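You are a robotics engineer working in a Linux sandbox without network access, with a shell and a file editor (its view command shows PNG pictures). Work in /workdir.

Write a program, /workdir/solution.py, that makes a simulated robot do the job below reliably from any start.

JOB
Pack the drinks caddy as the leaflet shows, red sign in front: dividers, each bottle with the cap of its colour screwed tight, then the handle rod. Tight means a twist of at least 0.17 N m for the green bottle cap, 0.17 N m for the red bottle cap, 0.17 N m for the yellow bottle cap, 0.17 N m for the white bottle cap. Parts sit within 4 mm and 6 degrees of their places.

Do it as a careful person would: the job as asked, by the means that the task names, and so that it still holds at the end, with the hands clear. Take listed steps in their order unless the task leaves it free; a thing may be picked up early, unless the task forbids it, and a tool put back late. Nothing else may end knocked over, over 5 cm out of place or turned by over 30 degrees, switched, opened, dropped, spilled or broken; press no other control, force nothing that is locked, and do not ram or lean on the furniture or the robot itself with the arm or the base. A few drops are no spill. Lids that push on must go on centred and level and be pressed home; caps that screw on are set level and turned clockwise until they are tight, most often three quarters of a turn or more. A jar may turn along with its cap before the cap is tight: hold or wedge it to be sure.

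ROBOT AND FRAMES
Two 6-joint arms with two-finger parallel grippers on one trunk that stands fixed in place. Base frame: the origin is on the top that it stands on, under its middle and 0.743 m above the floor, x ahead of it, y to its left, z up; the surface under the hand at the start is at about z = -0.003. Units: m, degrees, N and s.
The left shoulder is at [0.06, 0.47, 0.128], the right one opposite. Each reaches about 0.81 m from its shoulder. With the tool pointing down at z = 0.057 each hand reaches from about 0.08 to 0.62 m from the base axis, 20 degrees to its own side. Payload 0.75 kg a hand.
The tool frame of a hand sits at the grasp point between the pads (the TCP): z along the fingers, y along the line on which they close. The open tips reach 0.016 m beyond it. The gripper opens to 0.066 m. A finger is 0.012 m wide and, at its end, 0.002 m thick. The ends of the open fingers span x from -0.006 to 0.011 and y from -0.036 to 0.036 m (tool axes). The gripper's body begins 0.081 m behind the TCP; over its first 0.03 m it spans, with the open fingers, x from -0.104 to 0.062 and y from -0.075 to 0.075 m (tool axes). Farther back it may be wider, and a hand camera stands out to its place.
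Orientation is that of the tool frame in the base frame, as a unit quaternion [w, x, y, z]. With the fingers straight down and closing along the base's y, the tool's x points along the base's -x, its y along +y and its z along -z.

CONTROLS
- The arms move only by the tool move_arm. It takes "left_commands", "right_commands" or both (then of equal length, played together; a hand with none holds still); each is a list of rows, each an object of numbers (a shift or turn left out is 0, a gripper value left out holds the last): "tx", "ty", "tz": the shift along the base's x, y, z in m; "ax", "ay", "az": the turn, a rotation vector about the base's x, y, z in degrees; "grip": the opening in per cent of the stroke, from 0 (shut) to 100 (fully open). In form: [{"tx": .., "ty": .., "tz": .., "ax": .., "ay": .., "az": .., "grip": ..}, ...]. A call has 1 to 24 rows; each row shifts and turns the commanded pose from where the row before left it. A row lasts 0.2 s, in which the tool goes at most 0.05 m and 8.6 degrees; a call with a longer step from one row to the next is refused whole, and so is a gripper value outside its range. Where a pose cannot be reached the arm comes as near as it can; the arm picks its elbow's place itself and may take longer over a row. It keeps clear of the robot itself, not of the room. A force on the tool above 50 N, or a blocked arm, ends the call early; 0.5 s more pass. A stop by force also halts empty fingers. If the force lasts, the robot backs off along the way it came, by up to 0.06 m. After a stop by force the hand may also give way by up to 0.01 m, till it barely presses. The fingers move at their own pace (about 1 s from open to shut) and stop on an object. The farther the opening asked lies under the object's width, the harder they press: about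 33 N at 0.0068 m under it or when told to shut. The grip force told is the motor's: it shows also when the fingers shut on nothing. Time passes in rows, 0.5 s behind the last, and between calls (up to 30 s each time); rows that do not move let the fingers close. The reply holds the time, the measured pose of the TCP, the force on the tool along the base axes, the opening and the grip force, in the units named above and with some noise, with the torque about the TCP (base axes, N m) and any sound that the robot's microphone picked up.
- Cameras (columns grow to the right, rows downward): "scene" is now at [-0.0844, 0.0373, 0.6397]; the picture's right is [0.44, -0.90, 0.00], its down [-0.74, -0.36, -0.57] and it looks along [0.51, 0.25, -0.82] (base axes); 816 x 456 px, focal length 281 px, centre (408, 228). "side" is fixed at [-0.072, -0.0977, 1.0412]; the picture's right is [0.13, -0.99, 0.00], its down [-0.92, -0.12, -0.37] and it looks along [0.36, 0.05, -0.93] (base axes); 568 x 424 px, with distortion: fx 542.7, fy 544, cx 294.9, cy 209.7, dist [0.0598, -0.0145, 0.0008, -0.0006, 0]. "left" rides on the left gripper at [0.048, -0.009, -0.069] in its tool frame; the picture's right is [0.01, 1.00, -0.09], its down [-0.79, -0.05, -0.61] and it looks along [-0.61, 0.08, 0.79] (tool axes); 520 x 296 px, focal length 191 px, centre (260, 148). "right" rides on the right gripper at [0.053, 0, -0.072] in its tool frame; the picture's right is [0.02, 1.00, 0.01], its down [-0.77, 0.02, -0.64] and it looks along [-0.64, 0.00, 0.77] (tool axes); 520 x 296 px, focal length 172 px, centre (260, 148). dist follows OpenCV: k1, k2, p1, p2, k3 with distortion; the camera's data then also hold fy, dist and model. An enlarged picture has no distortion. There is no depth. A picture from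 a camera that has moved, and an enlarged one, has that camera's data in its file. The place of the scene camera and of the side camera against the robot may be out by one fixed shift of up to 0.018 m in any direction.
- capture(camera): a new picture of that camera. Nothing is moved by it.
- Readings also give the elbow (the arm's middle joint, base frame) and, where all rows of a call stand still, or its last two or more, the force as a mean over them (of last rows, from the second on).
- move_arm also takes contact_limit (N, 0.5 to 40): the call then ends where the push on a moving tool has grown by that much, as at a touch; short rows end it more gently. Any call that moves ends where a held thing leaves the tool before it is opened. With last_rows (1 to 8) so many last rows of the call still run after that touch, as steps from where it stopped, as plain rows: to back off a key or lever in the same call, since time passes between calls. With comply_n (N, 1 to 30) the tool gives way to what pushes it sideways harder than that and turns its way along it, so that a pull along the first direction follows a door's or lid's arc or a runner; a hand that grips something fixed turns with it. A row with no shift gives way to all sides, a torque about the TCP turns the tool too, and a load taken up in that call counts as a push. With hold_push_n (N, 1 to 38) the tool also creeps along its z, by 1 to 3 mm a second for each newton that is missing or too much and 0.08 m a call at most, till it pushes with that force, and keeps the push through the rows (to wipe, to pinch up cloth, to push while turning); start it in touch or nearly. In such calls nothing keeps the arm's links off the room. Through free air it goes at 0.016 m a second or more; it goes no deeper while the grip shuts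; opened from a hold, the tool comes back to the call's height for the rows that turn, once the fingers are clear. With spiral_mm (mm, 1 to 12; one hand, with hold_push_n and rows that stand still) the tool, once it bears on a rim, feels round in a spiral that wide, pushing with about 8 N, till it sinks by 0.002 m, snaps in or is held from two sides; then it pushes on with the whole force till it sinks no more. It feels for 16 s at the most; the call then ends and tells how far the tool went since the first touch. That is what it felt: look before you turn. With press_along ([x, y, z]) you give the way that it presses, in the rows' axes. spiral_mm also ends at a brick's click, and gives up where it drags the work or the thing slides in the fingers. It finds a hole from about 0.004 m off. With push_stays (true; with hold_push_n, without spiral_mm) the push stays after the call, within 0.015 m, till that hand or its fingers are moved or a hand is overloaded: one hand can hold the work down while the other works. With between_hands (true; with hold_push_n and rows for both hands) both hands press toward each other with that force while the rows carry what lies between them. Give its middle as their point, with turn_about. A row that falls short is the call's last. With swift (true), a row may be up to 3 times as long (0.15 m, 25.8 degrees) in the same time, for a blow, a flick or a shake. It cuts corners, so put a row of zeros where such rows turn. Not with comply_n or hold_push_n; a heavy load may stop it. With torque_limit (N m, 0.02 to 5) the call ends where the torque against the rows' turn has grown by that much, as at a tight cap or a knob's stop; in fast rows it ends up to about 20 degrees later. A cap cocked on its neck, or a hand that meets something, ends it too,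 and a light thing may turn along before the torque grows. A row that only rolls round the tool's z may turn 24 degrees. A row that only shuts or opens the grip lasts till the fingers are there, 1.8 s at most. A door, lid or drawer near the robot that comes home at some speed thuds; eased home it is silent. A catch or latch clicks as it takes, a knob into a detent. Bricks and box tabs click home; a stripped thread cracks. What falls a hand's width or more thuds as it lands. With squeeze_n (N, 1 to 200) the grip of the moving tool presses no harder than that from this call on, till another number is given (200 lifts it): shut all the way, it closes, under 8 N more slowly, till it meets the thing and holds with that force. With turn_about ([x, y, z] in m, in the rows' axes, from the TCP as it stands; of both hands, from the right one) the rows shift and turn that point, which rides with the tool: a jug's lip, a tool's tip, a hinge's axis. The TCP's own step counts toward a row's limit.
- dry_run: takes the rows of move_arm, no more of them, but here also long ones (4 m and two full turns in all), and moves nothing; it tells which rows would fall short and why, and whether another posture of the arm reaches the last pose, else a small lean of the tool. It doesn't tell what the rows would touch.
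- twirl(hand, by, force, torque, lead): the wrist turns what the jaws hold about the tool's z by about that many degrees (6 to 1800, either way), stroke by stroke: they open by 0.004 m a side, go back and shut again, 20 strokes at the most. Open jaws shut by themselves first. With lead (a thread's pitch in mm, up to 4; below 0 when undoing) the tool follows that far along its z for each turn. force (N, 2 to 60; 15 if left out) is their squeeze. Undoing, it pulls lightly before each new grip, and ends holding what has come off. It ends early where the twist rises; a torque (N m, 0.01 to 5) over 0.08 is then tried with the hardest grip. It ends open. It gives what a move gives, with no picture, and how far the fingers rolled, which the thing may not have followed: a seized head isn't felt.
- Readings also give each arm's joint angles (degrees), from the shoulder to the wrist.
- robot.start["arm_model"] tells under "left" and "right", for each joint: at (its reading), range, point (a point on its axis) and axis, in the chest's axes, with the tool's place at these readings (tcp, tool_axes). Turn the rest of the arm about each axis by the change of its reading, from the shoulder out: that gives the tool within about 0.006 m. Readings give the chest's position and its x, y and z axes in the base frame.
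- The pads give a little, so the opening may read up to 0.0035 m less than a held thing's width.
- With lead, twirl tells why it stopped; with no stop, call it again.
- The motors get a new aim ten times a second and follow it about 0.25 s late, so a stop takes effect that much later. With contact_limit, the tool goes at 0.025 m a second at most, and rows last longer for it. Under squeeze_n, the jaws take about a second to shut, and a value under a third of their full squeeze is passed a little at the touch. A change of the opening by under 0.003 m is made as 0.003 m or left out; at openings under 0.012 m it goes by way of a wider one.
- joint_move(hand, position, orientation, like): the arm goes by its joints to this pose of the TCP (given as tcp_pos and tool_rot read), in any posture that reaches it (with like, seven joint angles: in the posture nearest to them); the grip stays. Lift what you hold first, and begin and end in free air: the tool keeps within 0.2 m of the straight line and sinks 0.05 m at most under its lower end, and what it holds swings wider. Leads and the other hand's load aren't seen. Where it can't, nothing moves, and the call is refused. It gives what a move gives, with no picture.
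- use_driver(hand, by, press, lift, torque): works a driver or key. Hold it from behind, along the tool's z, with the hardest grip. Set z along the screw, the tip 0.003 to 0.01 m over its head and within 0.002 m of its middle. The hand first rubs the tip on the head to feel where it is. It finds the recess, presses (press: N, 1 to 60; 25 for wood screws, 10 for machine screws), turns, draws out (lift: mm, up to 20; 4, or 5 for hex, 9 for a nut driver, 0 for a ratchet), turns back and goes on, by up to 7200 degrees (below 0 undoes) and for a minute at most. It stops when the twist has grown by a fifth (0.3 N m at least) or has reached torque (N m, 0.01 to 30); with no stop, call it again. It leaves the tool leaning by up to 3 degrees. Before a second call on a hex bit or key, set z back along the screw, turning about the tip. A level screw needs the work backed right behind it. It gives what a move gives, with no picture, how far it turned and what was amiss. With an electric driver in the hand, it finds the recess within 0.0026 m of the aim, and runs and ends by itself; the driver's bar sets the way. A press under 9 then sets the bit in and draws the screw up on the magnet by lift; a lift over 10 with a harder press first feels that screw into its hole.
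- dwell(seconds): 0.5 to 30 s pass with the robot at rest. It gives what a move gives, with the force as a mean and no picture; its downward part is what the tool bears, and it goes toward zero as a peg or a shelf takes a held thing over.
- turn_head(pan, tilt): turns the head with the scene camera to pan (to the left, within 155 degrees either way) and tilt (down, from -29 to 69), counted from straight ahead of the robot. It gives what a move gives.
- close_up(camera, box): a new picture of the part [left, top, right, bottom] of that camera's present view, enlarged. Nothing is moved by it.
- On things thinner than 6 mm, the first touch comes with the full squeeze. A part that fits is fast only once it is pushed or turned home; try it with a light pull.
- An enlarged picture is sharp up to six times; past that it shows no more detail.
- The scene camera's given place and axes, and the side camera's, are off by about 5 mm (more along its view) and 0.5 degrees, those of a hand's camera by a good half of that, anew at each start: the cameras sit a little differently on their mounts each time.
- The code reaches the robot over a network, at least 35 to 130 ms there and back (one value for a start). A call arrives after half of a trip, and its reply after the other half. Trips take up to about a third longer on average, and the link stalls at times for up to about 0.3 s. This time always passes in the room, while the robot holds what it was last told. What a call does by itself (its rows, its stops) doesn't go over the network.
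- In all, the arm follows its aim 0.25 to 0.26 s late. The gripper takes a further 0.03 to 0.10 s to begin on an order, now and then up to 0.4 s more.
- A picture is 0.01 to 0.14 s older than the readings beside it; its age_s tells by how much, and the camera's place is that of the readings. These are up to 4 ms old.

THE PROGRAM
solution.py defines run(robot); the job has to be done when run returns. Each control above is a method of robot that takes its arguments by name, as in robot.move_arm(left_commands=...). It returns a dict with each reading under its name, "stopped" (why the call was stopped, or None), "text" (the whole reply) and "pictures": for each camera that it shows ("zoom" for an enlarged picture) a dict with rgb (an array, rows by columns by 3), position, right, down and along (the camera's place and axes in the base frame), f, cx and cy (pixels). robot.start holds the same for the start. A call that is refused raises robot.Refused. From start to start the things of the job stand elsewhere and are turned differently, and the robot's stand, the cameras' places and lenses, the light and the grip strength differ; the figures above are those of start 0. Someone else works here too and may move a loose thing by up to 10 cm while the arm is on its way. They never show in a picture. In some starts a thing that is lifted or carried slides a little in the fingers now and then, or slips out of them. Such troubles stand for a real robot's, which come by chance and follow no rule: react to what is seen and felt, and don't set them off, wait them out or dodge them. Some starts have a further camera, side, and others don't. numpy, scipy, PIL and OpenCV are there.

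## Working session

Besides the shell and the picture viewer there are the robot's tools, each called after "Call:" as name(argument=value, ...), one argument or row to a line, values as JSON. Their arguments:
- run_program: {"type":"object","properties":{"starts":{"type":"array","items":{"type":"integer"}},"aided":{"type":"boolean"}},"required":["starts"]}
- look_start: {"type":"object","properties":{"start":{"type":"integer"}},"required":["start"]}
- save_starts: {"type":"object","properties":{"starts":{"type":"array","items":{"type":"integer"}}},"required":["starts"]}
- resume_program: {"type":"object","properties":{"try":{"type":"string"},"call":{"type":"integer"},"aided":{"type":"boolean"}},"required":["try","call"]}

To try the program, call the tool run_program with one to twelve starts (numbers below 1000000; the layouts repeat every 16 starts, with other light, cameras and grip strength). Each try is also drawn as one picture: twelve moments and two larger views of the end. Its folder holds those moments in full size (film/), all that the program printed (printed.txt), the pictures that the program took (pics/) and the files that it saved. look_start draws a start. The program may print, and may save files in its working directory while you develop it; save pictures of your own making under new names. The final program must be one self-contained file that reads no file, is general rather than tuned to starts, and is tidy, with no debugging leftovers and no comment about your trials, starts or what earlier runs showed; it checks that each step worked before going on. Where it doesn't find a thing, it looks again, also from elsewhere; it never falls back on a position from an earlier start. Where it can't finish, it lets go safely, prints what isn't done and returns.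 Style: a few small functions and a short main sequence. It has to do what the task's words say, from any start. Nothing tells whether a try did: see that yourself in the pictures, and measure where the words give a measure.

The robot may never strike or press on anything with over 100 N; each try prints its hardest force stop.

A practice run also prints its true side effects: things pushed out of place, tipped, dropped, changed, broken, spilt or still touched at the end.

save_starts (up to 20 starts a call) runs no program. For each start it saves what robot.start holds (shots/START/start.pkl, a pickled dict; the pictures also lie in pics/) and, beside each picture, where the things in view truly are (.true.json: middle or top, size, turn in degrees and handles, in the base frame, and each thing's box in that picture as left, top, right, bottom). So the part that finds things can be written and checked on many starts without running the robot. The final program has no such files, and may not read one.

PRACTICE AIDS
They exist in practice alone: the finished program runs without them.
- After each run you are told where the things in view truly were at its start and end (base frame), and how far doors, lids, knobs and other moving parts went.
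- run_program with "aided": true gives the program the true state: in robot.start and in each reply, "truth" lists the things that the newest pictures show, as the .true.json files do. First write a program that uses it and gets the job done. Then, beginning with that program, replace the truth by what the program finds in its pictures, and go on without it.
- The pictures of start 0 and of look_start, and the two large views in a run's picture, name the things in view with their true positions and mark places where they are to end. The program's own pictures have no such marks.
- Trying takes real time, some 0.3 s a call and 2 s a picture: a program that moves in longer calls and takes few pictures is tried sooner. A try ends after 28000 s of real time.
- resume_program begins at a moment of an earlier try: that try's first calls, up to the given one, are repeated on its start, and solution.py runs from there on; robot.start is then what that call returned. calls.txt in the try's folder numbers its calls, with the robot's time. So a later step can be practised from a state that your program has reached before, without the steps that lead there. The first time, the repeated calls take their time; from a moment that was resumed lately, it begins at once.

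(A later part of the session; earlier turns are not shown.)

```bash
cd /workdir; ls; ls src dev; wc -l src/*; cat src/h_job.py
```

```text
__pycache__
dev
pics
runs
shots
solution.py
src
start0
w
dev:
b.sh
base.py
brief.py
build.sh
cp.sh
dbg.py
e1.py
e10.py
e11.py
e12.py
e13.py
e14.py
e2.py
e20.py
e21.py
e3.py
e4.py
e5.py
e6.py
e7.py
e8.py
e9.py
ed.py
hook.py
lib.py
mock.py
models.py
mont.py
s.sh
t1.py
t10.py
t11.py
t12.py
t13.py
t14.py
t15.py
t16.py
t17.py
t18.py
t19.py
t2.py
t20.py
t21.py
t22.py
t23.py
t24.py
t25.py
t26.py
t27.py
t28.py
t29.py
t3.py
t30.py
t31.py
t32.py
t33.py
t34.py
t35.py
t36.py
t37.py
t38.py
t39.py
t4.py
t40.py
t41.py
t42.py
t43.py
t44.py
t45.py
t46.py
t47.py
t48.py
t49.py
t5.py
t50.py
t51.py
t52.py
t53.py
t54.py
t55.py
t56.py
t57.py
t58.py
t6.py
t7.py
t8.py
t9.py
tw.py
vis.py

src:
a_geometry.py
b_shapes.py
c_vision.py
d_arm.py
e_finding.py
f_planning.py
g_handling.py
h_job.py
  111 src/a_geometry.py
  194 src/b_shapes.py
  234 src/c_vision.py
  217 src/d_arm.py
  177 src/e_finding.py
   98 src/f_planning.py
  325 src/g_handling.py
  386 src/h_job.py
 1742 total
# ---------------------------------------------------------------- the job

CELLS = {"green": (-30.5, -26.3), "red": (30.5, -26.3), "yellow": (-30.5, 26.3), "white": (30.5, 26.3)}
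FREE_SPOTS = ((0.3, -0.25), (0.06, 0.15))
OFFER = pose((0.29, 0.12, 0.16), rot(45, 0, 0))
CAP_WIDTH, CAP_LOOSE, CAP_HOME = 35.0, 115.5, 109.0
SNUG, TIGHT, UNWEDGE = 0.14, 0.32, 11
STUCK = [pose((0, 0, z * MM)) for z in range(9, 30, 5)]


def in_caddy(rig, point, yaw=0):
    return Placed(rig.caddy.at(point, rot(0, 0, yaw)), rig.caddy)


def above(place, height, yaw=0):
    return Placed(nudged(place.seat, (0, 0, height), (0, 0, yaw)), place.carrier)


def cell(rig, bottle, yaw=0):
    return in_caddy(rig, (*CELLS[bottle.name.split()[0]], FLOOR), yaw)


def prepare(rig):
    for arm in rig.arms:
        rig.calibrate(arm)
        arm.move(raised(arm.T, 0.04))
        park(rig, arm)
    rig.aim_head(8, 56)
    survey(rig, [rig.caddy])
    gauge(rig)
    with suppress(Trouble):
        survey(rig, rig.parts.values())
    rig.back = max(part.T[0, 3] for part in rig.known()) + 0.05


def astray(caddy, distance, angle):
    shift, turn = gap(caddy.T, CADDY_SPOT)
    return bool(caddy.carrier) or norm(shift[:2]) > distance * MM or norm(turn) > angle


def turn_to_front(rig, caddy):
    """Stand the caddy where both arms reach it, with its sign to the robot. With bottles in it, it is slid."""
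    if not astray(caddy, 10, 3):
        return
    spot, height = Placed(raised(CADDY_SPOT, rig.table)), 40 * (len(rig.packed()) < 4)
    grasps = [(grasp(caddy, (x, 0, HOLE_Z - 11), azimuth, 0), 0) for x in (-POST_X, POST_X) for azimuth in (-90, 90)]
    arms = sorted((arm for arm in rig.arms if arm.load in (None, caddy)), key=lambda arm: -choose(rig, [arm], caddy, grasps, [spot], 23)[0])
    arm, _ = pick(rig, arms, caddy, grasps, [spot], 9)
    for axes in ((0, 0, 1), (1, 1, 1)):
        arm.reach(nudged(arm.T, gap(caddy.T, raised(spot.T, height * MM))[0] * axes), 0.012)
    arm.move(holding(arm, spot, height))
    advance(rig, arm, spot, 15, -6)
    release(arm, wider=26)
    caddy.T = spot.T
    park(rig, arm)
    find_caddy(rig)
    face_sign(rig.view(caddy.bounds(60)), caddy)
    if astray(caddy, 15, 5):
        raise Trouble("the caddy does not face the front")


def hand_over(rig, divider, grasps, places):
    """The left hand takes a fallen divider between its slot and one end, and holds its top edge out to the right hand."""
    giver, end, slot = rig.left, divider.shape.corners[:, 0].max(), 39 if divider.shape is LONG else 17
    holds = [(grasp(divider, (e * (end + 3) / 2, 0, slot), azimuth, tilt) @ pose((0, 0, -4 * MM)), 0)
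             for e in (-1, 1) for azimuth in (-90, 90) for tilt in (-90, 90)]
    _, offer = pick(rig, [giver], divider, holds, [Placed(OFFER @ pose(R=rot(0, 0, yaw))) for yaw in (0, 180)], end - 3, 6)
    lift(rig, giver)
    travel(rig, giver, holding(giver, offer))
    look(rig, giver, rig.caddy, 80, witness=True)
    side = np.sign(divider.local(giver.T[:3, 3])[0])
    pick(rig, [rig.right], divider, [(hold, bonus) for hold, bonus in grasps
                                     if side * apply(hold, PINCH)[0] < -0.015 and side * hold[0, 2] > -0.3], places, 5, 13)
    giver.load, rig.right.origin = None, free_spots(rig)[0]
    release(giver, wider=4)
    park(rig, giver)


def insert_divider(rig, divider):
    """The long divider only just fits between the posts: it comes in at an angle and is turned there."""
    long = divider.shape is LONG
    places = [in_caddy(rig, (0, 0, FLOOR + 24 * long), yaw + 90 * (not long)) for yaw in (0, 180)]
    grasps = [(grasp(divider, (x, 0, DIVIDER_TOP - 9), azimuth, tilt), -(0.003 if long else 0.01) * abs(x) - 0.002 * abs(tilt))
              for x in (-30, -24, -18, -13, 13, 18, 24, 30) for azimuth in (0, 180) for tilt in range(-36, 37, 4)]
    if divider.fallen() and (held_width(rig, divider) > 20 if divider.carrier else choose(rig, rig.arms, divider, grasps, places, 19)[0] < 0.2):
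        hand_over(rig, divider, grasps, places)
    arm, place = pick(rig, rig.arms, divider, grasps, places, 5)
    lift(rig, arm)
    mouth = above(place, RIB_TOP * divider.scale * MM - place.seat[2, 3])
    turns = {e: [holding(arm, above(mouth, 0, yaw * e), 40) for yaw in (45, 30, 15)] for e in (-1, 1)}
    side = max(turns, key=lambda e: min(*clearances(rig, turns[e][0], 5, divider), *(50 * arm.slack(T) for T in turns[e])))
    bring(rig, arm, above(mouth, 0, 45 * side * long), 44)
    for yaw, short in ((30, 38), (21, 32), (12, 26), (3, 21)) if long else ():
        advance(rig, arm, above(mouth, 0, yaw * side), short)
    enter(rig, arm, mouth, asides=(0, 0, 0.7, -0.7, 0, 1.3, -1.3, 0))
    if seat(rig, arm, place, 10, (4, 6, 8) if long else (4, 36, 40)) > 8:
        divider.aliases = STUCK
    divider.height = place.seat[2, 3] = FLOOR * divider.scale * MM
    divider.T = place.T
    if any(offset(rig, arm, divider, place) > (4, 4, 5)):
        raise Trouble(f"the {divider.name} is not down in its slots")


def free_spots(rig, posture=np.eye(4)):
    return [Placed(pose((*spot, rig.table), rot(0, 0, yaw)) @ posture) for spot in FREE_SPOTS for yaw in range(0, 360, 30)]


def put_aside(rig, bottle, grasps, spots, widths):
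    arm, spot = pick(rig, rig.arms[::-1], bottle, grasps, spots, widths)
    lift(rig, arm)
    set_down(rig, arm, spot)
    bottle.T = spot.T


def stand_up(rig, bottle):
    """Stand a fallen bottle up. If its neck points the wrong way for that, it is first laid down neck outward."""
    grasps = [(grasp(bottle, (0, 0, 68), azimuth, side * tilt), 0)
              for azimuth in range(0, 360, 90) for side in (-1, 1) for tilt in range(45, 121, 6)]
    if not bottle.carrier and choose(rig, rig.arms, bottle, grasps, free_spots(rig), STROKE - 4)[0] < 0.3:
        corners = bottle.bounds()
        lying = nudged(bottle.T, -np.r_[corners.mean(0)[:2], corners[:, 2].min()])
        outward = [spot for spot in free_spots(rig, lying) if spot.T[1, 2] * np.sign(spot.T[1, 3]) > 0.7]
        put_aside(rig, bottle, grasps, outward, BOTTLE_WIDTHS)
    put_aside(rig, bottle, grasps, free_spots(rig), BOTTLE_WIDTHS)


def insert_bottle(rig, bottle):
    """A bottle is taken by its neck, clear of the collar. If the wrist cannot turn it to fit its cell, it is stood aside first."""
    places = [cell(rig, bottle, yaw) for yaw in (0, 180)]
    grasps = [(grasp(bottle, (0, 0, 122 + 0.07 * abs(tilt)), azimuth, tilt), -0.004 * abs(tilt))
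              for azimuth in range(0, 360, 15) for tilt in (-45, -30, -15, 0, 15, 30)]
    if bottle.fallen() or held_width(rig, bottle) > NECK_WIDTH + 6:
        stand_up(rig, bottle)
    if not bottle.carrier and choose(rig, [rig.right], bottle, grasps, places, 40)[0] < 0.5:
        put_aside(rig, bottle, grasps, free_spots(rig), NECK_WIDTH)
    arm, place = pick(rig, rig.arms[::-1], bottle, grasps, places, NECK_WIDTH)
    recheck(rig, BOTTLE)
    lift(rig, arm)
    mouth = above(place, DIVIDER_TOP * bottle.scale * MM)
    bring(rig, arm, mouth, 30)
    enter(rig, arm, mouth)
    seat(rig, arm, place, 8)
    if any(offset(rig, arm, bottle, place) > (8, 6, 20)):
        raise Trouble(f"the {bottle.name} is not down in its cell")


def set_on(rig, cap):
    """Set a cap level on its bottle. One that cannot be made out there, time and again, is looked for elsewhere."""
    bottle = rig.parts[cap.name.replace("cap", "bottle")]
    if cap.carrier is bottle and rig.retries > 2:
        cap.carrier, cap.known = None, False
        survey(rig, [cap])
    places = [Placed(bottle.at((0, 0, CAP_LOOSE), rot(0, 0, yaw)), bottle) for yaw in range(0, 360, 15)]
    grasps = [(grasp(cap, (0, 0, 13), azimuth, tilt), -0.006 * abs(tilt))
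              for azimuth in range(0, 360, 30) for tilt in (-30, -15, 0, 15, 30)]
    arm, place = pick(rig, rig.arms, cap, grasps, places, CAP_WIDTH)
    lift(rig, arm)
    bring(rig, arm, place, 44)
    enter(rig, arm, above(place, (NECK_TOP - CAP_LOOSE) * cap.scale * MM), 4.5)
    seat(rig, arm, place, 8, (4, 4, 5))
    if any(offset(rig, arm, cap, place) > (6, 7, 90)):
        raise Trouble(f"the {cap.name} does not sit on its bottle")


def twist_grasps(bottle):
    """Grasps of a bottle by its cap, in the middle of the turn that the caddy's post leaves to the hand."""
    azimuth = -30 * np.sign(bottle.seat[0, 3] * bottle.seat[1, 3]) - heading(bottle.seat)
    return [(grasp(bottle, (0, 0, CAP_HOME + 16), azimuth + half, 0) @ pose((1.5 * MM, 0, 0)), 0) for half in (0, 180)]


def stroke(arm, cap, twists):
    """Turn a cap clockwise by 40 degrees at most, noting the twists, and let go. Returns whether it is tight.

    A twist that lasts once the fingers are open comes from something that the hand has met.
    Under a tight cap the bottle has wedged itself in its cell, and is turned back.
    """
    turned, tight, opening = 0, False, CAP_WIDTH * cap.scale + 7
    clasp(arm, cap, CAP_WIDTH)
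    while turned < 40 and not tight:
        step = min(2.5 if max(twists[-4:]) > SNUG or max(twists[-16:]) > 1.5 * SNUG else 10, 40 - turned)
        twists.append(arm.roll(step))
        turned += step
        tight = twists[-1] > TIGHT - 0.03 and np.mean([arm.roll(0) for _ in range(3)]) > TIGHT
    arm.grip(opening)
    if tight and arm.roll(0) < TIGHT / 2:
        clasp(arm, cap, CAP_WIDTH)
        if arm.roll(-UNWEDGE) > -SNUG:
            return True
        turned -= UNWEDGE
        arm.grip(opening)
    arm.roll(-turned)
    return False


def leave_bottle(rig, arm):
    """Let go of a bottle in its cell. If it comes along, it is taken down again."""
    low = arm.T
    for _ in range(3):
        release(arm, rig.caddy, 12)
        if not clings(arm):
            return
        arm.feed(low)
    raise Trouble("the bottle clings to a finger")


@contextmanager
def braced(rig):
    """The left hand holds the caddy by a post. It comes in level, with its wrist bent up, to leave room above."""
    arm, caddy = rig.left, rig.caddy
    hold = grasp(caddy, (-POST_X - 2.5, 0, 92), 0, -80)
    gate = raised(along(caddy.T @ hold, -0.09), 0.04)
    for other in rig.arms:
        park(rig, other)
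    try:
        arm.swing(gate, -55)
        reach_round(rig, [arm], caddy, [(hold, 0)], [caddy], 48)
        clasp(arm, caddy, 31)
        arm.bracing = True
        yield
    finally:
        arm.bracing = False
        release(arm)
        arm.reach(gate)
        arm.swing(lookout(rig, arm), 80)
        park(rig, arm)


def screw_tight(rig, cap):
    """Stroke by stroke, the hand is kept upright and eased over the middle of the cell."""
    arm, bottle, twists = rig.right, cap.carrier, [0]
    with braced(rig):
        _, hold, _ = reach_round(rig, [arm], bottle, twist_grasps(bottle), [bottle], CAP_WIDTH * cap.scale + 9)
        to_middle = gap(bottle.T, cell(rig, bottle).T)[0] * (1, 1, 0)
        arm.roll(-20)
        for n in range(32):
            arm.settle(nudged(bottle.T @ hold, capped(to_middle, 0.4 * n * MM), (0, 0, 20)), 1.5)
            if stroke(arm, cap, twists):
                break
            cap.stand(max(cap.height - 0.33 * MM, CAP_HOME * cap.scale * MM))
        else:
            raise Trouble(f"the {cap.name} does not get tight")
        leave_bottle(rig, arm)
        bottle.T, cap.seat[:2, 3] = nudged(bottle.T, to_middle), 0
        behold(rig, arm, bottle, 35)


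def straighten(rig, bottle):
    """Lift a bottle just off the floor to the middle of its cell. If it lands aside, the next aim makes up for that."""
    arm, place, aim = rig.right, cell(rig, bottle, 180 * round(heading(bottle.seat) / 180)), np.zeros(2)
    for n, tolerance in enumerate((2, 2.2, 2.5, 2.8, 3.2)):
        if all(offset(rig, arm, bottle, place) < (tolerance, 6, 1.5 * tolerance)):
            return
        aim += capped(0.5 * (place.seat - bottle.seat)[:2, 3], 1.5 * MM * bool(n))
        pick(rig, [arm], bottle, twist_grasps(bottle), [bottle], CAP_WIDTH, 12)
        try:
            align(rig, arm, Placed(nudged(place.seat, (*aim, (arm.origin.seat - place.seat)[2, 3] + 3 * MM)), rig.caddy))
        finally:
            leave_bottle(rig, arm)
    raise Trouble(f"the {bottle.name} stands askew")


def rod_grasps(rod, x):
    return [(grasp(rod, (x, 0, 1), 0, tilt), -0.01 * abs(tilt + 10)) for tilt in range(-30, 21, 10)]


def in_rings(rig, x):
    return in_caddy(rig, (x, 0, HOLE_Z + 0.5))


def ring_mouth(rig, x):
    return in_rings(rig, x - 4.5 - ROD_END)


def hang_in_ring(rig, rod):
    """Feed the rod through the left ring till it balances there."""
    mouth, place, grasps = ring_mouth(rig, -POST_X), in_rings(rig, -POST_X), rod_grasps(rod, -24)
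    if not rod.carrier:
        roll = np.degrees(np.arcsin(rod.T[2, 1]))
        rod.T = max((rod.T @ pose(R=rot(-roll, 0, 0) @ rot(0, 0, yaw)) for yaw in (0, 180)),
                    key=lambda T: sum(ease(rig, rig.left, T @ hold, 28, rod) for hold, _ in grasps))
    arm, _ = pick(rig, [rig.left], rod, grasps, [place], 14)
    lift(rig, arm)
    bring(rig, arm, mouth, 40)
    try:
        enter(rig, arm, mouth)
        if not all(goes_in(rig, arm, place, short) for short in (62, 42, 21, 0)):
            raise Trouble("the rod sticks in its ring")
    except Trouble:
        withdraw(arm, mouth, 30)
        raise
    release(arm, rig.caddy, 24)


def thread_rod(rig, rod, place):
    """Take the hanging rod between the posts, and feed it through the other ring. Returns the arm."""
    mouth = ring_mouth(rig, POST_X)
    arm, _ = pick(rig, rig.arms, rod, rod_grasps(rod, 33), [place], 14)
    try:
        advance(rig, arm, mouth, 28)
        enter(rig, arm, mouth)
        goes_in(rig, arm, place, 0)
    finally:
        release(arm, rig.caddy, 24)
    return arm


def push_rod(rig, rod, place):
    """Push the rod along its rings with shut fingers, by the end that stands out more. Returns the arm."""
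    arm = rig.left if rod.seat[0, 3] < 0 else rig.right
    way, facing = arm.side * place.T[:3, 0], pose(R=rot(0, 0, 90 - 90 * arm.side))
    _, hold, _ = reach_round(rig, [arm], rod, [(facing @ hold, bonus) for hold, bonus in rod_grasps(rod, -ROD_END - 14)], [place], 0)
    for past in (2, 6.3 + 0.3 * rig.retries):
        behold(rig, arm, rig.caddy, 30, witness=True)
        arm.feed(nudged(place.T @ hold, past * MM * way), way, 3, 14)
    arm.feed(place.T @ hold, -way, 8, 20)
    release(arm, wider=36)
    return arm


def insert_rod(rig, rod):
    if rod.carrier is not rig.caddy:
        hang_in_ring(rig, rod)
    place, in_both_rings = in_rings(rig, 0), rod.seat[0, 3] > -18 * rod.scale * MM
    arm = push_rod(rig, rod, place) if in_both_rings else thread_rod(rig, rod, place)
    if offset(rig, arm, rod, place)[0] > 2.5:
        raise Trouble("the rod is not centred")


STEPS = [(turn_to_front, "caddy"), (insert_divider, "long divider"), (insert_divider, "short divider"),
         *((step, f"{colour} {kind}") for step, kind in ((insert_bottle, "bottle"), (set_on, "cap"),
                                                         (screw_tight, "cap"), (straighten, "bottle")) for colour in CELLS),
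         (insert_rod, "rod")]


def recover(rig):
    """Draw the hands back, with what they still hold, and find the caddy again."""
    for arm in rig.arms:
        if arm.load and arm.opening < 1:
            arm.load.known = False
            release(arm)
        if arm.load:
            arm.reach(raised(arm.T, 0.02))
        elif not arm.wide_open():
            release(arm, wider=6)
            park(rig, arm)
    if rig.caddy.known and not rig.caddy.carrier:
        find_caddy(rig)


def attempt(rig, step, part, tries=8):
    rig.behind = CELLS.get(part.name.split()[0], (0, 0))[1] > 0 and step is not screw_tight
    for rig.retries in range(tries):
        try:
            if rig.retries:
                recover(rig)
            survey(rig, [rig.caddy, part])
            if astray(rig.caddy, 25, 10) and rig.rod.carrier is not rig.caddy:
                turn_to_front(rig, rig.caddy)
            return step(rig, part)
        except (Trouble, rig.robot.Refused) as trouble:
            print(f"Trouble: {trouble}.")
    raise Trouble(f"giving up on the {part.name}")


def clear_hands(rig):
    """Put back what is still held, and take both hands aside."""
    for arm in rig.arms:
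        with suppress(Trouble, rig.robot.Refused):
            if arm.load:
                set_down(rig, arm, arm.origin)
            elif not arm.wide_open():
                release(arm, wider=6)
            park(rig, arm)


def run(robot):
    rig, steps = Rig(robot), list(STEPS)
    try:
        prepare(rig)
        while steps:
            step, name = steps[0]
            attempt(rig, step, rig.parts[name])
            del steps[0]
    except (Trouble, robot.Refused) as trouble:
        print(f"Stopped: {trouble}. Not done:", ", ".join(f"{step.__name__.replace('_', ' ')} ({name})" for step, name in steps))
    clear_hands(rig)
```

```bash
cd /workdir; cat src/g_handling.py
```

```text
# ---------------------------------------------------------------- handling

CADDY_SPOT = pose((0.185, -0.04, 0), rot(0, 0, -90))
BOTTLE_WIDTHS, NECK_WIDTH = (40, 50), 26
SEATED = [2, 2, 1.2, 0.3, 0.3, 3]
SLIDING, ROCKING = [2, 2, 0, 0, 0, 1.2], [2, 2, 0.7, 0.6, 0.6, 1.2]


def play(load):
    """Standard deviations of a load's pose in the fingers. A divider lies flat on the pads; a bottle in its cell stays upright."""
    if load.shape is CAP:
        return [1.5, 0.5, 1.5, 0.3, 0.4, 1]
    if load.shape not in (LONG, SHORT) or abs(load.seat[1, 1]) < 0.5:
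        return [1, 0.5, 1, 0.2, 0.2, 1] if load.height else [1.5, 0.5, 1.5, 1.5, 3, 1]
    turn = np.degrees(np.cross(load.seat[:3, 1], (0, np.sign(load.seat[1, 1]), 0)))
    load.seat = pose(PINCH, rot(turn)) @ pose(-PINCH) @ load.seat
    return [1.5, 0.3, 1.5, 0.3, 3, 0.3]


def look(rig, arm, target, margin=25, witness=False):
    """Correct the poses of an arm, its load and a target by its camera, and by the other arm's as a witness.

    A witness that has stood still also tells how the caddy has moved. Returns the share of each part's edges seen.
    """
    arms = [other for other in rig.arms if witness and other is not arm and other.wide_open()] + [arm]
    points = np.vstack([part.bounds(margin) for part in rig.known() if target.rides(part) or part is arm.load])
    views, known = [rig.view(points, a) for a in arms], rig.known()
    scene, held = ([part for part in known if part.rides(arm) == flag] for flag in (False, True))
    if target.rides(rig.caddy) and target in scene and margin < 50:
        scene = [part for part in scene if part.rides(rig.caddy)]
    free = {a: a.doubt() for a in arms}
    for a, view in zip(arms, views):
        if free[a][0] < 1 and witness and rig.caddy in scene:
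            free[rig.caddy] = ROCKING if rig.rod.carrier else SLIDING
            match(rig.caddy, free[rig.caddy], [view], scene, known, (0, 2, 5, 12))
        else:
            free[a] = np.maximum(free[a], 0.35)
            match(a, free[a], [view], scene, known, (0, 2, 4) if free[a][0] < 2 else (1, 1.5, 2.2, 3, 4))
        a.seen = a.read
    if held:
        free[arm.load] = play(arm.load)
        match(arm.load, free[arm.load], views, held, known, (0, 1, 2, 4))
        resolve(views, arm.load, known)
    if target in scene and target is not rig.caddy:
        free[target] = freedom(target, 3, 2, 7 if target.fallen() else 20 if target.shape is BOTTLE else 3)
        if target.carrier and target.height:
            free[target] = SEATED
            target.stand(target.height)
        match(target, free[target], views, [part for part in scene if part.rides(target)], known, (1, 2))
        resolve(views, target, known)
    shares = fit(views, scene + held, free, known, (2, 1.3, 1))
    return {**shares, target: 0} if not target.carrier and wrong_colour(rig, views[-1], target) else shares


def forget(rig, part, disproved):
    """A part that is loose has to be found anew."""
    if not any(other.carrier for other in rig.known() if other.rides(part)):
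        part.known = False
        part.disproved += [part.T[:3, 3]] * bool(disproved)


def behold(rig, arm, part, margin, witness=False):
    """Look at a part. If the pictures do not show what is expected, nothing is learnt from them."""
    before = {thing: thing.T for thing in [*rig.arms, *rig.known()]}
    shares = look(rig, arm, part, margin, witness)
    overall = max(shares["all"], (shares["all"] + shares[part]) / 2)
    due = 1.2 if part.shape is ROD and not part.carrier else 0.65
    if min(overall / 0.85, shares[part] / due, shares[arm.load or part] / 0.5) < rig.clarity * 0.97 ** min(rig.retries, 4):
        for thing, T in before.items():
            thing.T = T
        if not arm.load:
            forget(rig, part, shares[part] < 0.2)
        raise Trouble(f"the {part.name} is not as expected")


def lookout(rig, arm):
    """A pose at the side from which an arm's camera watches the caddy. The posts hide its back row from the front."""
    at = np.array([0.32 if rig.behind else 0.05, 0.285 * arm.side, 0.23])
    x, y, _ = (rig.caddy.T if rig.caddy.known else CADDY_SPOT)[:3, 3] - at
    return pose(at, rot(0, 0, np.degrees(np.arctan2(y, x))) @ rot(0, -15, 0) @ DOWN)


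def park(rig, arm):
    """Take an arm to its lookout, and open its fingers wide if they are empty."""
    if arm.bracing:
        return
    if norm(gap(arm.T, lookout(rig, arm))[0]) > 0.04:
        travel(rig, arm, lookout(rig, arm))
    if not arm.wide_open() and not arm.load:
        arm.grip(STROKE)


def gauge(rig):
    """The head cannot tell size from distance: scale the parts about it till the fingertips look their true size.

    Then shift it and them to where the arms' readings put them.
    """
    eye, ratios = rig.head.T[:3, 3], []
    for arm in rig.arms:
        rig.clarity = min(rig.clarity, look(rig, arm, rig.caddy, 120)[rig.caddy] + 0.02)
        tips = Body("fingertips", fingertip_shape(STROKE), arm.T)
        view = rig.view(tips.bounds(15))
        view.hands = []
        share = match(tips, [4, 4, 4, 0.2, 0.2, 0.2], [view], [tips], (), (1, 2))
        if share > 0.35:
            ratios.append(norm(tips.T[:3, 3] - eye) / norm(arm.T[:3, 3] - eye))
    ratio = np.clip(np.mean(ratios or 1), 0.96, 1.04)
    for thing in [*rig.arms, *rig.known()]:
        thing.T = nudged(thing.T, (ratio - 1) * (thing.T[:3, 3] - eye))
    for part in rig.known():
        part.scale *= ratio
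    drift = np.mean([arm.error[0] for arm in rig.arms], axis=0)
    for thing in [rig.head, *rig.arms, *rig.known()]:
        thing.T = nudged(thing.T, -drift)
    rig.table = rig.caddy.T[2, 3]


def survey(rig, needed):
    """Find the parts whose places are not known: by the head camera, and then by each hand's from above."""
    for least in (0.5, 0.38):
        if len(rig.known()) < len(rig.parts):
            for arm in rig.arms:
                park(rig, arm)
            for points in (IN_SIGHT, CLOSE_BY)[:1 + bool(rig.retries)]:
                find_missing(rig, rig.view(points), least)
        for arm, x, y, yaw in ((rig.right, 0.36, -0.19, 55), (rig.left, 0.28, 0.3, -85)):
            if not all(part.known for part in needed) and rig.caddy.known and not arm.load:
                travel(rig, arm, pose((x, y, 0.26), rot(0, 0, yaw) @ DOWN))
                look(rig, arm, rig.caddy, 400)
                view = rig.view(grid((0.12, 0.55), (y + 0.05, y - 0.25 * arm.side), (0, 0.12)), arm)
                find_missing(rig, view, least - 0.05)
                park(rig, arm)
        if all(part.known for part in needed):
            return
        for part in needed:
            part.disproved.clear()
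    raise Trouble("cannot find: " + ", ".join(part.name for part in needed if not part.known))


def reach_round(rig, arms, part, grasps, goals, opening):
    """Bring open fingers round a part, so that it can go to one of the goals. Returns arm, grasp and goal."""
    for back, margin in [(0.07, 80)] + 3 * [(0.03, 35)]:
        merit, arm, hold, goal = choose(rig, arms, part, grasps, goals, opening - 4)
        if merit < 0:
            forget(rig, part, rig.retries)
            raise Trouble(f"there is no way to take the {part.name}")
        arms = [arm]
        if part.carrier not in rig.arms:
            park(rig, rig.left if arm is rig.right else rig.right)
        if abs(arm.opening - opening) > 3:
            arm.grip(opening)
        travel(rig, arm, along(part.T @ hold, -back))
        behold(rig, arm, part, margin, witness=bool(part.carrier))
        if norm(np.r_[arm.miss(along(part.T @ hold, -0.03))]) < 13:
            break
    if arm.feed(part.T @ hold, (part.T @ hold)[:3, 2], 6, 11):
        arm.settle(part.T @ hold, 1.7)
    if norm(arm.miss(part.T @ hold)[0]) > 6:
        arm.failures.append(part.T @ hold)
        raise Trouble(f"the fingers do not get round the {part.name}")
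    return arm, hold, goal


def clasp(arm, part, widths):
    """Shut the fingers, and check that they stop at one of the part's widths. From a bottle's collar they move up to its neck."""
    arm.grip(0)
    if widths == NECK_WIDTH and 2.5 < arm.opening - NECK_WIDTH * part.scale < 10:
        higher, part.T = raised(arm.T, 3.5 * MM), raised(part.T, 3.5 * MM)
        arm.grip(arm.opening + 8)
        arm.settle(higher, 0.8)
        arm.grip(0)
    if not any(max(width - 4, 1) < arm.opening < width + 2.5 for width in np.ravel(widths) * part.scale):
        arm.failures.append(arm.T)
        raise Trouble(f"the fingers missed the {part.name}")


def pick(rig, arms, part, grasps, goals, widths, spare=18):
    """Take hold of a part, unless it is held. Returns the arm and the goal that suits its grasp."""
    if part.carrier in arms:
        arm = part.carrier
        return arm, max(goals, key=lambda goal: min(ease(rig, arm, holding(arm, goal), arm.opening, part), 0.3)
                        - 0.001 * norm(gap(part.T, goal.T)[1]))
    arm, hold, goal = reach_round(rig, arms, part, grasps, goals, min(np.max(widths) * part.scale + spare, STROKE))
    clasp(arm, part, widths)
    arm.load, arm.origin = part, Placed(part.seat, part.carrier)
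    part.ride(arm)
    part.seat[1, 3] -= apply(part.seat @ hold, PINCH)[1]
    return arm, goal


def held_width(rig, part):
    return part.carrier.opening if part.carrier in rig.arms else 0


def lift(rig, arm):
    """Raise the load clear of what it stood on or in."""
    inside = arm.load.distance(rig.caddy) < 10
    height = rig.table + (0.11 if inside else 0.05) - arm.load.bounds()[:, 2].min()
    if height > 0:
        arm.reach(raised(arm.T, height), 0.012)


def release(arm, carrier=None, wider=10):
    """Let go of the load and draw the fingers back."""
    if arm.load:
        arm.load.ride(carrier)
    arm.load = None
    arm.grip(arm.opening + wider)
    arm.reach(along(arm.T, -0.045), 0.012)


def clings(arm):
    """Shut the fingers to feel whether what they let go has come along on one of them. If not, they open again."""
    opening = arm.opening
    arm.grip(0)
    if arm.opening > 1:
        return True
    arm.grip(opening)
    return False


def holding(arm, place, short=0):
    """The tool pose that holds the load at a place, or so many mm short of it."""
    return place.T @ pose(-short * MM * arm.load.shape.way) @ inv(arm.load.seat)


def set_down(rig, arm, place):
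    travel(rig, arm, raised(holding(arm, place), 0.025))
    arm.feed(raised(holding(arm, place), -0.02))
    release(arm, place.carrier)


def bring(rig, arm, place, short):
    """Carry the load to so many mm short of a place. Where that is narrow, it goes in by eye from the roomiest side."""
    def room(aside):
        T = nudged(holding(arm, place, short), aside)
        return min(*clearances(rig, T, arm.opening, arm.load), 26, 100 * arm.slack(T))

    distances = np.arange(10) * 0.01
    way = min(prism(circle(1, 16), 2, 0, 0.6), key=lambda way: sum(1 / max(room(d * way), 0.5) for d in distances))
    far = max(distances, key=lambda d: room(d * way) - 40 * d)
    travel(rig, arm, nudged(holding(arm, place, short), far * way))
    for distance in np.linspace(far, 0, int(np.ceil(far / 0.035)) + 1)[1:]:
        behold(rig, arm, rig.caddy, 10, witness=True)
        arm.feed(nudged(holding(arm, place, short), distance * way), -unit(way), 8, 15)


def shortfall(arm, place):
    """How far the load still has to go along its way to a place (mm), and that way."""
    way = place.T[:3, :3] @ arm.load.shape.way
    return arm.miss(holding(arm, place))[0] @ way, way


def advance(rig, arm, place, *stages):
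    """Feed the load by eye to each of some distances short of a place (mm). False if something blocks it."""
    target = next((part for part in reversed(rig.known()) if place.rides(part)), rig.caddy)
    for short in stages:
        distance, way = shortfall(arm, place)
        if distance > short + 2 or short == stages[-1]:
            behold(rig, arm, target, 10, witness=True)
            if arm.opening < 1:
                raise Trouble(f"the {arm.load.name} has slipped out")
            if not arm.feed(holding(arm, place, short), way, limit=4 if way[2] < -0.5 else 14):
                return False
    return True


def goes_in(rig, arm, place, *stages):
    """Advance, and see whether the load has got there or has pushed the caddy along."""
    free = advance(rig, arm, place, *stages)
    behold(rig, arm, rig.caddy, 10, witness=True)
    return shortfall(arm, place)[0] < stages[-1] + 4 * free


def withdraw(arm, place, short):
    arm.feed(holding(arm, place, short), -shortfall(arm, place)[1], 8, 20)


def enter(rig, arm, mouth, depth=9, asides=(0, 0, 0, 0)):
    """Feed the load so deep into a mouth. Where it meets the rim, draw it back and try again a little aside (mm)."""
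    for aside in asides:
        if goes_in(rig, arm, Placed(pose((0, aside * MM, 0)), mouth), 15, 5, -depth):
            return
        withdraw(arm, mouth, 20)
    raise Trouble(f"the {arm.load.name} does not go in")


def seat(rig, arm, place, wider, drops=(5, 5, 8)):
    """Feed the load the rest of the way to its place, and let go. Returns how far it had to drop.

    Where it binds, draw it back a little and try again.
    """
    part = arm.load
    for drop in drops:
        arm.feed(holding(arm, place, 0.5), step=6, limit=6)
        behold(rig, arm, place.carrier, 10, witness=True)
        distance, in_hand = shortfall(arm, place)[0], part.seat
        if distance < drop:
            release(arm, place.carrier, wider)
            if clings(arm):
                arm.load, part.carrier, part.seat = part, arm, in_hand
                raise Trouble(f"the {part.name} clings to a finger")
            part.aliases = ()
            part.stand(place.seat[2, 3])
            return distance
        withdraw(arm, place, distance + 4)
    raise Trouble(f"the {part.name} is stuck")


def align(rig, arm, place):
    """Hold the load at a place, as exactly as the cameras can tell."""
    for _ in range(4):
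        arm.settle(holding(arm, place), 0.6)
        behold(rig, arm, rig.caddy, 10, witness=True)
        if norm(arm.miss(holding(arm, place))[0][:2]) < 1.4:
            break


def offset(rig, arm, part, place):
    """How far a part is seen to be from a place: sideways and upward in mm, and turned in degrees."""
    behold(rig, arm, part, 30, witness=True)
    shift = gap(place.T, part.T)[0] / MM
    return np.array([norm(shift[:2]), shift[2], abs(wrap(heading(part.T) - heading(place.T), 180))])
```

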